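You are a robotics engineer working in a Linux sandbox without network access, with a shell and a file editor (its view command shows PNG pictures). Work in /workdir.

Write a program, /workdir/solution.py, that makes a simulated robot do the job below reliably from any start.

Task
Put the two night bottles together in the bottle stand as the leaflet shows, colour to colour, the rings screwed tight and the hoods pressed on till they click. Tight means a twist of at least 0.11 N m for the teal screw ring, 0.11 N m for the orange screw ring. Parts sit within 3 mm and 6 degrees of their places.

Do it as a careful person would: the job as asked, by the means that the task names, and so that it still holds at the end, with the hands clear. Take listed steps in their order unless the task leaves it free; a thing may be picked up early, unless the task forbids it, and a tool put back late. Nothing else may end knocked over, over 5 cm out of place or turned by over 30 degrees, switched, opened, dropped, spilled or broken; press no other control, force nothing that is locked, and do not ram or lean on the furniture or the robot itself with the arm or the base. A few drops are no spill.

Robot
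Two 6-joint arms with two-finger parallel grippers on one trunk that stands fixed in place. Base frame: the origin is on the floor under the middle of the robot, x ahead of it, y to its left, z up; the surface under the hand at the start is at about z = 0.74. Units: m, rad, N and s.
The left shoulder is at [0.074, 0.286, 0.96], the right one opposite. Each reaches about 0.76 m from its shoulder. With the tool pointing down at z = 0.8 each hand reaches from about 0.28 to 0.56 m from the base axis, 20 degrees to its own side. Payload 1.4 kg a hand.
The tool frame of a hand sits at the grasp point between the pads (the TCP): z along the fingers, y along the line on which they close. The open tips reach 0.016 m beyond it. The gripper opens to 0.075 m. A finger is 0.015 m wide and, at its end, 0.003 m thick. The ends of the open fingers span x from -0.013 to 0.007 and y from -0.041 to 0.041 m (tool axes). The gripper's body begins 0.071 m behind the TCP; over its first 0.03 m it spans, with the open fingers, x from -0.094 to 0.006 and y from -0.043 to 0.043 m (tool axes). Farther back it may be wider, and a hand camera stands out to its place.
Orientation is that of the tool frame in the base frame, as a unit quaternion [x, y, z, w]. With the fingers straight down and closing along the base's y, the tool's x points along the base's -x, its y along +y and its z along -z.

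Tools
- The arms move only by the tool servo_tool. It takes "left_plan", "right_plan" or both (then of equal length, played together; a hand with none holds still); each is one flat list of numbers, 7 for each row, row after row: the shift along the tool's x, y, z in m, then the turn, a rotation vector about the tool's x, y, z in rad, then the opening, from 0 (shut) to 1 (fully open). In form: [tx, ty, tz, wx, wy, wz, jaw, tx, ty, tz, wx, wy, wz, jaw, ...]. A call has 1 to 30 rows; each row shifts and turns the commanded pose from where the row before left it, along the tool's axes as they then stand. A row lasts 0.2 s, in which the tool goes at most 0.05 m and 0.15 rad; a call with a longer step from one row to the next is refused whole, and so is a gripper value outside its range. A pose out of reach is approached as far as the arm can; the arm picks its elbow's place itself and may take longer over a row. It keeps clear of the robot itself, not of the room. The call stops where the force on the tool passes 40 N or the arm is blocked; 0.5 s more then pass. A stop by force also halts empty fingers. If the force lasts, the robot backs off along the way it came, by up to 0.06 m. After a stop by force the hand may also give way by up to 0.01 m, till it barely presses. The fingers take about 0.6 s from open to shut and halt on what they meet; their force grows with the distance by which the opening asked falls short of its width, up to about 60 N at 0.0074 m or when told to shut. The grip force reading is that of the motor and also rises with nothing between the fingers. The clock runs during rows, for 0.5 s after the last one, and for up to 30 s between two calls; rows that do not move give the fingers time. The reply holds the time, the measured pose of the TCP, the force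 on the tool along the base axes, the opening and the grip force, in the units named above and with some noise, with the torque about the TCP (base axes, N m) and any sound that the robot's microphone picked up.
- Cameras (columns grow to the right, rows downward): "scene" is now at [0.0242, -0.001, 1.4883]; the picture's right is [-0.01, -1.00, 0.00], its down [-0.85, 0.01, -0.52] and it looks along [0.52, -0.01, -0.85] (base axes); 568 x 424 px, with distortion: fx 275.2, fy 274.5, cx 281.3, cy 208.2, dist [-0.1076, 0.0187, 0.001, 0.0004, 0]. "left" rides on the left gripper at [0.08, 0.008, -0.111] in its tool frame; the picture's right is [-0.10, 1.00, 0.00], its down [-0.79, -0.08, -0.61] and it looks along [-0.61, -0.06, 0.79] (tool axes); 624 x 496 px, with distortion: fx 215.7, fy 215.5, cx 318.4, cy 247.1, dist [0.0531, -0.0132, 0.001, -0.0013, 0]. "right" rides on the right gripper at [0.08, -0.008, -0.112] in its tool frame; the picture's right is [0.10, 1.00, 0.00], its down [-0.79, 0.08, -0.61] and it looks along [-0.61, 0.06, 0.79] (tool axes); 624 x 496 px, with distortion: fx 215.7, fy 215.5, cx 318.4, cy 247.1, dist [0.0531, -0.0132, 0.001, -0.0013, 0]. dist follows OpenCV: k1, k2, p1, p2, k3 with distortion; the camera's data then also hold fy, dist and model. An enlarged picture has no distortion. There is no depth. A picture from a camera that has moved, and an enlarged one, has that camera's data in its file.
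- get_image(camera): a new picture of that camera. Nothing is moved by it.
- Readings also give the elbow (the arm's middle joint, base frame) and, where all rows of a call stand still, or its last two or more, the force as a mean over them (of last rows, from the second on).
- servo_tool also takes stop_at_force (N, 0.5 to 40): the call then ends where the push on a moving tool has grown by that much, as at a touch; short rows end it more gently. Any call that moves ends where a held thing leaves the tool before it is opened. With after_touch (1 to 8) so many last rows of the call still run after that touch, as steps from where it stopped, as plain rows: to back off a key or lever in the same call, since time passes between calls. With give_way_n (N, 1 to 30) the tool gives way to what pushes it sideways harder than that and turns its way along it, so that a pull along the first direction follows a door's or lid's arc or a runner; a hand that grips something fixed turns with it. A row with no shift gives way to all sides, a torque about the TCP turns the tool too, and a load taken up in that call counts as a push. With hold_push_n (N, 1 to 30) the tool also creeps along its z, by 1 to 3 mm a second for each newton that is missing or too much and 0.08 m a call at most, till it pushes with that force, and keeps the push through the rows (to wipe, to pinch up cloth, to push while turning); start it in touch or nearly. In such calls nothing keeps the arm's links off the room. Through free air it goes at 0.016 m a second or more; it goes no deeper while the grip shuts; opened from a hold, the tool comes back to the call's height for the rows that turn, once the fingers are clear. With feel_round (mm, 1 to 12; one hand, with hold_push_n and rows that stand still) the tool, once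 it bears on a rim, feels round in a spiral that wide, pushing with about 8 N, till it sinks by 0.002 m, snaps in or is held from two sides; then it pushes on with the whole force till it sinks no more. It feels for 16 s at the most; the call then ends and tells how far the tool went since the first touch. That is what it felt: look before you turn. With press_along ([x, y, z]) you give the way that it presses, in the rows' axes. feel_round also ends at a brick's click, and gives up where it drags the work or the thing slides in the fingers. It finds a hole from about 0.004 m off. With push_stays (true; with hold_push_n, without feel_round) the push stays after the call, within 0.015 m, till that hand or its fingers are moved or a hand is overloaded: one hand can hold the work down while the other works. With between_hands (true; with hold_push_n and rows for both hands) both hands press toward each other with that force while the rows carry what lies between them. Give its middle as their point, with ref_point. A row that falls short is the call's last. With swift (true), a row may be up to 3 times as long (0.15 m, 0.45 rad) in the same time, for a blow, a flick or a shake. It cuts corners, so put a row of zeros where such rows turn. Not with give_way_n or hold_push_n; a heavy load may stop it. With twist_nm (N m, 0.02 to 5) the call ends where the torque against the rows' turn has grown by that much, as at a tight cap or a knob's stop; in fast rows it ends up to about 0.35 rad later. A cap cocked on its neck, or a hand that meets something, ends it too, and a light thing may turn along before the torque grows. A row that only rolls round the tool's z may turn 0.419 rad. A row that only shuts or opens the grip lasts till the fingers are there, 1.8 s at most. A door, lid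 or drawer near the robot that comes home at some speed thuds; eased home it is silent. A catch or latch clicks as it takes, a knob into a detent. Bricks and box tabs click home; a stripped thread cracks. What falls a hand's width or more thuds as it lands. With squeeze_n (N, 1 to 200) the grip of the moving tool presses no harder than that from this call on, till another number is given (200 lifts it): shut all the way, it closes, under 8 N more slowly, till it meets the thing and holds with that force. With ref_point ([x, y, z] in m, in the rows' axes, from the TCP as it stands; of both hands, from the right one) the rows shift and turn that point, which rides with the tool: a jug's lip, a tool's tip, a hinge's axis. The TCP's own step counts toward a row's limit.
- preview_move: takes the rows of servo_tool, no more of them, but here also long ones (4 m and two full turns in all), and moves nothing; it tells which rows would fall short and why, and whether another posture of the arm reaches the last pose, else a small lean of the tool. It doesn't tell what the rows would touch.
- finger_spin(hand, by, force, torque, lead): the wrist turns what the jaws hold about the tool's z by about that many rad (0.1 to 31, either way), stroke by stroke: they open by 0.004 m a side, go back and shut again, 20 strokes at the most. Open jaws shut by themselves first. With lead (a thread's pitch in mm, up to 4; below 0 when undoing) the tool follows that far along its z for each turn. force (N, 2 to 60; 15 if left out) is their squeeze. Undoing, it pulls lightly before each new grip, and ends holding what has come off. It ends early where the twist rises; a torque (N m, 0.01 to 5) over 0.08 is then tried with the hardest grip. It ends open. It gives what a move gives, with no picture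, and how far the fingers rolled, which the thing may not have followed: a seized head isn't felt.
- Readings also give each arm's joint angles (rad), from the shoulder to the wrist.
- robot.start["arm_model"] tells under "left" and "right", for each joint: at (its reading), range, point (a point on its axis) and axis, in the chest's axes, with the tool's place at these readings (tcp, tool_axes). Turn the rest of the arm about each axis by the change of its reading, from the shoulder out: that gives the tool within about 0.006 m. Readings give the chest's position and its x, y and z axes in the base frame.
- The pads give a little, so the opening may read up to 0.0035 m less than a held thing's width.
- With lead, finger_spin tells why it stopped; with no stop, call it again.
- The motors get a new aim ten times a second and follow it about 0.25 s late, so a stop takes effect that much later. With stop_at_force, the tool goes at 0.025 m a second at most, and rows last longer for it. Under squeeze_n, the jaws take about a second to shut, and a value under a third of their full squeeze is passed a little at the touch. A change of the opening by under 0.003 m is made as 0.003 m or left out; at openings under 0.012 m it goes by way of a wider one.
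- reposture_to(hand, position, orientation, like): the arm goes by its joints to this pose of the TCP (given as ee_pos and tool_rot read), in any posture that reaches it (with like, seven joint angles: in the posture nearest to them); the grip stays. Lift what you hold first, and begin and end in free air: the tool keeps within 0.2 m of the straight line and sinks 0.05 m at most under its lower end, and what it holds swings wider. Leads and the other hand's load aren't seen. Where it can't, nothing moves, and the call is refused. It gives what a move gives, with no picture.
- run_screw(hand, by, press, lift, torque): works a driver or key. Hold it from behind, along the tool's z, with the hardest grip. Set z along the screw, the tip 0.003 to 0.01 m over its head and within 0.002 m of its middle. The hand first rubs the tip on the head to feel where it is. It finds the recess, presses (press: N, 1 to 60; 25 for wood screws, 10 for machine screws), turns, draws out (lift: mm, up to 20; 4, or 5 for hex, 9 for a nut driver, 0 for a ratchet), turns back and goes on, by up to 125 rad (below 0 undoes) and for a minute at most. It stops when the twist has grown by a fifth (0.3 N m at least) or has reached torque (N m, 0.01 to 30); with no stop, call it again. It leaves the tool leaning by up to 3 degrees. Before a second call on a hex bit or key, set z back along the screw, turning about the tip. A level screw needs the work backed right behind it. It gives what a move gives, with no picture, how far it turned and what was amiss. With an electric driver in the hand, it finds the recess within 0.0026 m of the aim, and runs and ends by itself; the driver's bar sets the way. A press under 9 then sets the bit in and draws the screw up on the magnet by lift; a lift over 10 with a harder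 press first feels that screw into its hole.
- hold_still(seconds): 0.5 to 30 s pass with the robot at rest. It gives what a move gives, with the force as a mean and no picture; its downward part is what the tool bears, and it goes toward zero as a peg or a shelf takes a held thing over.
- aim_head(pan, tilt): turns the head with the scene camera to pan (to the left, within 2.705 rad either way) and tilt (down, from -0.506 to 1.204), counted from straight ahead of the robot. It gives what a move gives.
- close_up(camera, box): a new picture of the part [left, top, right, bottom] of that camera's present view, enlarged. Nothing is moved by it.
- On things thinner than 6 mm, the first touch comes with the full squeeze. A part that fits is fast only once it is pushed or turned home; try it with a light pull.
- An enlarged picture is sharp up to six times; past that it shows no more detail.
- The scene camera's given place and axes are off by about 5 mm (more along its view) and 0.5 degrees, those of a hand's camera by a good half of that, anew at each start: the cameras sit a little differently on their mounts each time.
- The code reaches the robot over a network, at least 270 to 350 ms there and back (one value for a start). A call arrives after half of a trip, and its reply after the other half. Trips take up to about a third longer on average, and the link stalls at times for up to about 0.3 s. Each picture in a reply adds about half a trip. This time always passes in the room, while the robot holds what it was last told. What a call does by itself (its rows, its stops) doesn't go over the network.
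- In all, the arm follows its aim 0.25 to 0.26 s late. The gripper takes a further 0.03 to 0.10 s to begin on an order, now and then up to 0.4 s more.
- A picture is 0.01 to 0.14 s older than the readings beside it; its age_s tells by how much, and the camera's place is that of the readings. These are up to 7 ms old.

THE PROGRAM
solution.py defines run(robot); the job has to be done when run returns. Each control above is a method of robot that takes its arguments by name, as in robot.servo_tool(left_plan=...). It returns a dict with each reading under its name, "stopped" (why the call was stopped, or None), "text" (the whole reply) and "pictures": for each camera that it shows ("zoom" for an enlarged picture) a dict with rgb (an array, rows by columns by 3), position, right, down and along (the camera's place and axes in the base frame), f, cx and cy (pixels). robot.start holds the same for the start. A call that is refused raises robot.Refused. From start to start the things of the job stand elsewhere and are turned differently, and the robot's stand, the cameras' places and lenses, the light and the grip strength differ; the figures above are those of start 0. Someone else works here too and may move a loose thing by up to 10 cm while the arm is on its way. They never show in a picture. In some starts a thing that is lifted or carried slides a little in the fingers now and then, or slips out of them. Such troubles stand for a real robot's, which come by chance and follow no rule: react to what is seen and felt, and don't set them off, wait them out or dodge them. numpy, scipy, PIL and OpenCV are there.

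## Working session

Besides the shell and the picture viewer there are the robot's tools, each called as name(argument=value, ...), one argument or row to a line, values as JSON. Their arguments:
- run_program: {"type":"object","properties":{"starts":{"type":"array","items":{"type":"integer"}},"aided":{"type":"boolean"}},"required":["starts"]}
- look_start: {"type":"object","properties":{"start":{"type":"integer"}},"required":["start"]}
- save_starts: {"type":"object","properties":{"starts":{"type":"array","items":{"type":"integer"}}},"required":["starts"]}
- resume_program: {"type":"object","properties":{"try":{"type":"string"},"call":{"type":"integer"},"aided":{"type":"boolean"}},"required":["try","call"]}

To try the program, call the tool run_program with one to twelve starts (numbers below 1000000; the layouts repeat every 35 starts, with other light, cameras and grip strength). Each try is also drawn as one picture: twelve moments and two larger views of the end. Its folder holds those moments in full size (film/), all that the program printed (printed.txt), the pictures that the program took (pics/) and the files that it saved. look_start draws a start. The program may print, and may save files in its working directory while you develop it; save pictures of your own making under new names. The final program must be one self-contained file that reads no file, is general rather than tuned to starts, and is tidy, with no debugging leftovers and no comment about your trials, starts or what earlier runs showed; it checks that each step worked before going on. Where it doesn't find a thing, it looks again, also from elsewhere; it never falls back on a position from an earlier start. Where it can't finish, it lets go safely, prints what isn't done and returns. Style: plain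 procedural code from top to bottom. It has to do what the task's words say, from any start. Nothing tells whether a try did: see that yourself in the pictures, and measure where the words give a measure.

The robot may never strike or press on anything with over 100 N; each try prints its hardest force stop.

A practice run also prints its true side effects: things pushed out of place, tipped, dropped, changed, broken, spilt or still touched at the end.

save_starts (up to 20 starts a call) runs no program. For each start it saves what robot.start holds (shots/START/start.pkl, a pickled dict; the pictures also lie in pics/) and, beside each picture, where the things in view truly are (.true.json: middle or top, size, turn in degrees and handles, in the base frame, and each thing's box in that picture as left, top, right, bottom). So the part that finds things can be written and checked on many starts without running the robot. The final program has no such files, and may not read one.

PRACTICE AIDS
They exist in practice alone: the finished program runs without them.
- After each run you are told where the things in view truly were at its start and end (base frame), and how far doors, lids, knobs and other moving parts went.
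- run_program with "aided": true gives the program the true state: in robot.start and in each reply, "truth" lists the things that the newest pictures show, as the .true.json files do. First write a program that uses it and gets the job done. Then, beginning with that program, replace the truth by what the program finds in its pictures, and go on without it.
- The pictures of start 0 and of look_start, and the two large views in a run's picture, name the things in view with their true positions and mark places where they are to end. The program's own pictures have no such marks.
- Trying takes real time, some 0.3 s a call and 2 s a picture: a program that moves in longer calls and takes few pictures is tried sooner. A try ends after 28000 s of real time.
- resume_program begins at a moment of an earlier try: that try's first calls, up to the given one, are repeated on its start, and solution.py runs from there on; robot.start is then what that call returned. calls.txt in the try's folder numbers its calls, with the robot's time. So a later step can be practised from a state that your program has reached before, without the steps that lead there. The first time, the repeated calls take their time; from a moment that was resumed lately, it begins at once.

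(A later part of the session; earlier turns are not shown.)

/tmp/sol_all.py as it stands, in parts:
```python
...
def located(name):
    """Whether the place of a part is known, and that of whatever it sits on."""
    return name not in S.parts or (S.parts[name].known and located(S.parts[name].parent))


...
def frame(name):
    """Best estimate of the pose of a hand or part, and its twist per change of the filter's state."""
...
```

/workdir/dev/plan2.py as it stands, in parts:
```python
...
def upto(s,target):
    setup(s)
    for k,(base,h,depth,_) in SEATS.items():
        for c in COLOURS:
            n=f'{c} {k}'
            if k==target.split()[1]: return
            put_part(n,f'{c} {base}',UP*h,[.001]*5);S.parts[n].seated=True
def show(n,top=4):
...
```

```bash
cd /workdir/dev; python3 plan1.py > /tmp/plan_before.txt 2>&1; cat /tmp/plan_before.txt; cat pickerr.py
```

```text
0 2s tbo:r20/0.7 obo:r28/1.0 ttu:r20/0.9 otu:r43/2.0 tte:l10/0.5 ote:r10/0.4 tri:l10/0.4 ori:r20/0.7 tho:l36/1.6 oho:r20/0.7
1 2s tbo:l0/0.3 obo:r36/1.4 ttu:l28/1.1 otu:r20/0.9 tte:l20/0.9 ote:r20/0.8 tri:l10/0.4 ori:r20/0.7 tho:l10/0.4 oho:r20/0.8
2 2s tbo:l10/0.5 obo:r28/1.1 ttu:l20/0.8 otu:l28/1.0 tte:l20/0.7 ote:l20/0.9 tri:l20/0.7 ori:l20/1.0 tho:l20/0.7 oho:r36/1.4
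3 2s tbo:l20/0.7 obo:r28/1.1 ttu:r10/0.5 otu:l20/0.9 tte:r0/0.4 ote:l36/1.4 tri:r10/0.5 ori:r10/0.5 tho:l20/0.7 oho:r20/0.8
4 2s tbo:l36/1.6 obo:l20/0.7 ttu:r28/1.0 otu:l20/0.7 tte:r50/2.6 ote:l36/1.5 tri:l10/0.4 ori:r43/2.0 tho:l10/0.6 oho:l20/0.8
5 2s tbo:l10/0.4 obo:r10/0.5 ttu:r28/1.3 otu:l50/2.1 tte:r10/0.5 ote:l20/1.0 tri:l10/0.5 ori:r28/1.1 tho:l20/0.9 oho:r20/0.7
6 2s tbo:l20/0.7 obo:r10/0.4 ttu:r10/0.5 otu:l10/0.6 tte:r20/0.8 ote:l10/0.4 tri:l20/0.8 ori:r10/0.4 tho:l20/1.0 oho:r28/1.0
7 2s tbo:l10/0.4 obo:r20/0.7 ttu:r50/16.8 otu:l36/1.5 tte:l20/0.7 ote:l20/0.8 tri:l10/0.5 ori:r36/1.4 tho:l10/0.5 oho:l20/0.7
8 2s tbo:l20/0.8 obo:r28/1.2 ttu:r20/1.0 otu:l20/0.7 tte:r0/0.4 ote:l10/0.6 tri:l20/0.8 ori:r10/0.6 tho:l20/0.8 oho:r10/0.6
9 9s tbo:l10/0.5 obo:r36/1.4 ttu:r10/0.6 otu:l115/4.6[tube's end] tte:r10/0.5 ote:l20/0.7 tri:l0/0.4 ori:r28/1.0 tho:l0/0.5 oho:r28/1.1
10 2s tbo:l10/0.5 obo:r20/1.0 ttu:r28/1.3 otu:r10/0.5 tte:NONE ote:l20/0.9 tri:l10/0.6 ori:r10/0.5 tho:l10/0.5 oho:r10/0.5
11 2s tbo:l0/0.3 obo:r28/1.2 ttu:r36/7.0n otu:l36/1.4 tte:r20/0.7 ote:l28/1.0 tri:l28/1.0 ori:l20/0.7 tho:l10/0.5 oho:r36/1.4
12 2s tbo:l28/1.0 obo:r20/0.7 ttu:r10/0.7 otu:l20/1.0 tte:r20/0.7 ote:l20/0.7 tri:l50/3.1 ori:r36/1.4 tho:l10/0.5 oho:l20/0.8
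13 2s tbo:r20/0.7 obo:r20/0.8 ttu:r20/0.8 otu:r28/1.2 tte:l36/1.5 ote:l20/0.8 tri:l36/1.5 ori:r20/0.8 tho:l36/1.5 oho:r10/0.5
14 2s tbo:l28/1.1 obo:r10/0.5 ttu:l10/0.5 otu:r10/0.7 tte:l10/0.4 ote:r10/0.5 tri:l0/0.4 ori:r43/2.0 tho:l28/1.2 oho:r20/0.9
15 2s tbo:l10/0.5 obo:r36/1.5 ttu:l20/0.8 otu:l28/1.1 tte:l20/0.7 ote:r36/1.5 tri:l20/0.7 ori:l28/1.0 tho:l50/2.3 oho:r36/1.4
16 2s tbo:l50/2.4 obo:r28/1.1 ttu:l20/1.0 otu:r28/1.3 tte:l20/0.7 ote:r28/1.1 tri:r20/0.7 ori:r28/1.1 tho:l28/1.1 oho:r28/1.2
17 2s tbo:l28/1.0 obo:r36/1.5 ttu:l20/1.0 otu:r28/1.3 tte:l20/0.8 ote:r28/1.1 tri:l20/0.8 ori:r28/1.1 tho:l20/0.9 oho:r28/1.2
18 2s tbo:l28/1.0 obo:r20/0.8 ttu:r20/0.8 otu:r36/1.5 tte:l10/0.5 ote:r10/0.4 tri:l10/0.6 ori:r10/0.5 tho:l20/0.7 oho:r10/0.5
19 7s tbo:l20/0.7 obo:r36/1.4 ttu:r10/0.6 otu:r78/5.1n tte:r20/0.7 ote:l10/0.4 tri:l20/0.9 ori:r20/0.7 tho:l20/0.7 oho:r20/0.7
20 2s tbo:l20/0.9 obo:r20/0.9 ttu:l10/0.5 otu:l0/0.4 tte:l10/0.4 ote:l0/0.3 tri:l36/1.5 ori:r28/1.3 tho:l10/0.4 oho:r28/1.1
21 2s tbo:l0/0.3 obo:r10/0.4 ttu:l10/0.5 otu:l20/0.9 tte:l10/0.4 ote:r20/0.9 tri:l10/0.4 ori:r0/0.4 tho:l20/0.9 oho:r20/0.9
22 2s tbo:l10/0.6 obo:r10/0.4 ttu:r78/3.7 otu:l36/1.8 tte:l20/0.8 ote:l0/0.4 tri:l10/0.6 ori:r10/0.7 tho:l20/0.7 oho:r20/0.7
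23 2s tbo:l0/0.5 obo:r20/0.7 ttu:l10/0.7 otu:l28/1.0 tte:l10/0.7 ote:r20/0.7 tri:l10/0.6 ori:r20/0.8 tho:l10/0.6 oho:r20/0.8
24 2s tbo:l0/0.6 obo:r10/0.4 ttu:r28/1.1 otu:r10/0.7 tte:l20/0.7 ote:r10/0.5 tri:l20/0.7 ori:r10/0.6 tho:l28/1.0 oho:r10/0.6
25 2s tbo:l10/0.4 obo:l10/0.6 ttu:l10/0.5 otu:l20/1.0 tte:r10/0.5 ote:l0/0.3 tri:l0/0.4 ori:r36/1.4 tho:l28/1.1 oho:r36/1.8
26 2s tbo:l10/0.5 obo:r28/1.1 ttu:l36/1.6 otu:l43/11.9n tte:l10/0.6 ote:l28/1.0 tri:l20/0.7 ori:r36/1.5 tho:l20/0.7 oho:r36/1.4
27 2s tbo:l28/1.0 obo:r0/0.3 ttu:l28/1.1 otu:r20/1.1 tte:r20/0.8 ote:r28/1.4 tri:l28/1.1 ori:r20/0.9 tho:l28/1.1 oho:r0/0.4
28 2s tbo:l0/0.5 obo:r20/0.8 ttu:r50/3.1 otu:l20/0.8 tte:r10/0.7 ote:l20/0.7 tri:l0/0.3 ori:r28/1.1 tho:l10/0.6 oho:r28/1.0
29 2s tbo:l10/0.4 obo:r28/1.1 ttu:r20/0.7 otu:l20/0.8 tte:r10/0.5 ote:l20/0.9 tri:l10/0.5 ori:r28/1.1 tho:l10/0.6 oho:r28/1.0
30 2s tbo:l28/1.2 obo:r20/0.7 ttu:l28/1.0 otu:r28/1.1 tte:l20/0.9 ote:r28/1.1 tri:l20/1.0 ori:r20/0.9 tho:l20/1.0 oho:r20/1.0
31 2s tbo:l20/0.8 obo:r36/1.8 ttu:l10/0.6 otu:r28/1.1 tte:l10/0.4 ote:l20/0.7 tri:l10/0.5 ori:r28/1.1 tho:l10/0.7 oho:r28/1.0
32 2s tbo:l20/0.7 obo:l10/0.4 ttu:l10/0.5 otu:l20/0.7 tte:l10/0.6 ote:l28/1.1 tri:l10/0.5 ori:r36/1.4 tho:l20/0.7 oho:l20/0.7
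33 2s tbo:l28/1.2 obo:r28/1.0 ttu:r20/0.7 otu:l20/0.7 tte:r10/0.6 ote:l28/1.1 tri:l20/0.7 ori:r28/1.2 tho:l10/0.5 oho:l28/1.0
34 2s tbo:l36/1.4 obo:r20/0.7 ttu:l10/0.5 otu:r-30/4.0 tte:l10/0.4 ote:r20/0.7 tri:l10/0.5 ori:r20/0.7 tho:l10/0.5 oho:r50/2.6
from load import *
import re
rows={}
for f in sorted(glob.glob('/workdir/runs/%s_start*/log.txt'%sys.argv[1])):
    cur=None
    for l in open(f):
        m=re.match(r"#(\d+) pick (\w+ \w+) (\w+) (.+) lean (-?\d+) az (\d+)",l)
        if m: cur=dict(n=m[2],h=m[3],g=m[4],lean=int(m[5]),call=m[1],k=0)
        if not cur: continue
        m=re.search(r"appr 0 \w+ miss (\[.*?\])",l)
        if m and 'jaw' not in cur: cur['miss']=eval(m[1])
        m=re.search(r"jaws 0 .* o ([\d.]+)/",l)
        if m and 'jaw' not in cur: cur['jaw']=float(m[1])
        if 'PRINT' in l and 'jaw' in cur: print(f.split('/')[-2],cur,l.strip()[:90]);cur=None;continue
        m=re.search(r"look True .* x (\[.*?\]) (\[.*?\])",l)
        if m and 'jaw' in cur:
            x=np.array(eval(m[1]))/1000;a=np.radians(eval(m[2])[1])
            L=GRIPS[cur['g']][3];i=np.abs(np.degrees(L)-cur['lean']).argmin();p,R=(t[i,0] for t in grip_table(cur['g']))
            Rt=rot([0,0,0])@R.T   # part axes in tool
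            h=GRIPS[cur['g']][0];ax=Rt[:,2];across=np.array([0,1.,0]);own=np.stack([np.cross(across,ax),across,ax],-1)
            ax2=(own@rot([0,a,0]))[:,2]
            e=(x+ax2*h-(-p@R+ax*h))@Rt*1000
            rows.setdefault(cur['g'],[]).append((f.split('/')[-2][4:],cur['call'],cur['h'][0],cur['lean'],round(e[0],1),round(e[2],1),round(np.degrees(a),1),cur['miss']));cur=None
for g,v in rows.items():
    a=np.array([r[4:7] for r in v]);print(g,len(v),'median fwd, up, tilt',np.median(a,0),'sd',a.std(0))
    if g in sys.argv[2:]:
        for r in v: print('   ',*r)
by={}
for g,v in rows.items():
    for r in v: by.setdefault((r[0],r[2]),[]).append('%s%d(%.1f,%.1f)'%(g[:2],r[3],r[4]-r[7][0],r[5]-r[7][2]))
for k,v in sorted(by.items()): print(*k,' '.join(v))
```

```bash
cd /workdir/dev; python3 - <<'EOF'
from plan2 import *
upto(10,'teal teat');show('teal teat');show('orange teat',1)
for n in S.parts:
    if located(n): print(n,S.parts[n].parent,np.round(frame(n)[0],3),np.round(frame(n)[1][:,2],2))
print([ (t['name'],t['centre'],t.get('tilt')) for t in json.load(open(glob.glob('/workdir/shots/10/pics/*scene*.true.json')[0]))] if 0 else glob.glob('/workdir/shots/10/*/*'))
EOF
```

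```text
teal teat at [ 0.712 -0.2    0.74 ] axis [0. 0. 1.] leaflet [ 0.704 -0.018  0.74 ]
   near: []
    teat right lean 50 az 0 slant 49 m 0.44 table 1.9 [ 97. -26. -98.] obst -12.4 [-5. 23. 16.]
    teat right lean 43 az 0 slant 42 m 0.13 table 3.0 [ 6. 20. 16.] obst -12.8 [-5. 23. 16.]
    teat right lean 50 az 10 slant 49 m 0.47 table 1.9 [ 97. -26. -98.] obst -14.7 [ -5. -20.  16.]
    teat right lean 43 az 10 slant 42 m 0.15 table 3.0 [ 6. 20. 16.] obst -15.1 [ -5. -20.  16.]
orange teat at [0.612 0.348 0.74 ] axis [0. 0. 1.] leaflet [ 0.704 -0.018  0.74 ]
   near: [('teal hood', [0.524, 0.276])]
    teat left lean 43 az 70 slant 43 m 0.32 table 3.0 [ 6. 20. 16.] obst 19.8 [ 92.  26. -98.]
teal socket None [0.384 0.036 0.74 ] [0. 0. 1.]
teal bottle teal socket [0.384 0.036 0.752] [0. 0. 1.]
teal tube teal bottle [0.384 0.036 0.786] [0. 0. 1.]
teal teat None [ 0.712 -0.2    0.74 ] [0. 0. 1.]
teal ring None [0.301 0.201 0.74 ] [-0.  0.  1.]
teal hood None [0.524 0.276 0.74 ] [0. 0. 1.]
teal sleeve None [0.57  0.017 0.74 ] [-0. -0.  1.]
orange socket None [0.273 0.048 0.74 ] [0. 0. 1.]
orange bottle orange socket [0.273 0.048 0.752] [0. 0. 1.]
orange tube orange bottle [0.273 0.048 0.786] [0. 0. 1.]
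orange teat None [0.612 0.348 0.74 ] [0. 0. 1.]
orange ring None [ 0.469 -0.205  0.74 ] [-0.  0.  1.]
orange hood None [ 0.45  -0.304  0.74 ] [0. 0. 1.]
orange sleeve None [0.572 0.078 0.74 ] [0. 0. 1.]
['/workdir/shots/10/pics/000_scene.png', '/workdir/shots/10/pics/000_left.json', '/workdir/shots/10/pics/000_left.png', '/workdir/shots/10/pics/000_scene.json', '/workdir/shots/10/pics/000_scene.true.json', '/workdir/shots/10/pics/000_right.true.json', '/workdir/shots/10/pics/000_right.png', '/workdir/shots/10/pics/000_left.true.json', '/workdir/shots/10/pics/000_right.json']
```

look_start(
  start=10,
)

```text
time_s: 0.0
left_ee_pos: [0.3153, 0.1152, 0.9596]
left_tool_rot: [0.005, 1.0, 0.0, 0.005]
left_ft_force: [0.2, -0.7, 0.0]
left_ft_torque: [0.03, -0.03, 0.01]
left_opening: 0.075
left_gripper_force: 0.1
left_joint angles: [0.555, 0.298, 0.0, 1.56, 1.274, 1.576, 0.546]
left_elbow: [0.1431, 0.2479, 1.2121]
right_ee_pos: [0.3509, -0.1822, 0.9597]
right_tool_rot: [-0.004, 1.0, 0.004, 0.002]
right_ft_force: [-0.5, 0.1, -0.5]
right_ft_torque: [-0.06, -0.01, 0.02]
right_opening: 0.075
right_gripper_force: 0.1
right_joint angles: [0.337, 0.312, 0.0, 1.541, 1.279, 1.566, 0.328]
right_elbow: [0.156, -0.2668, 1.2111]
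chest position: [0.0, 0.0001, 0.9599]
chest axes: [[1.0, -0.0002, 0.0], [0.0002, 1.0, 0.0], [0.0, 0.0, 1.0]]
head pan, tilt: [-0.138, 1.061]
pictures: runs/028_start10/pics/000_scene.png, runs/028_start10/pics/000_right.png, runs/028_start10/pics/000_left.png
```

View /workdir/runs/028_start10/pics/000_scene.png

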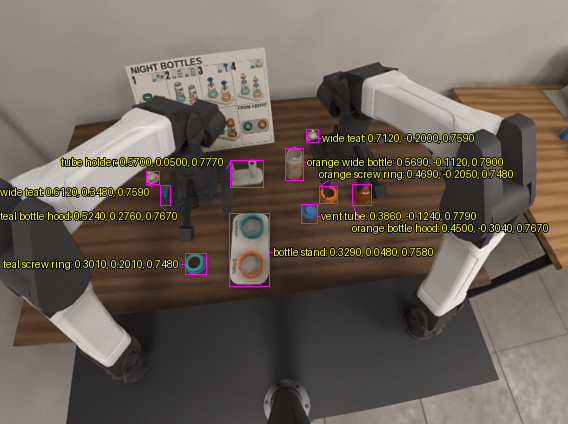

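```bash
cd /workdir; python3 -c "
import json
for t in json.load(open('shots/10/pics/000_scene.true.json')): print(t)
" | cut -c1-260; python3 - <<'EOF'
import cv2
im=cv2.imread('/workdir/shots/10/pics/000_scene.png');cv2.imwrite('/workdir/v/a.png',cv2.resize(im[60:260,150:450],None,fx=4,fy=4,interpolation=cv2.INTER_CUBIC))
EOF
```

```text
time_s
things
```

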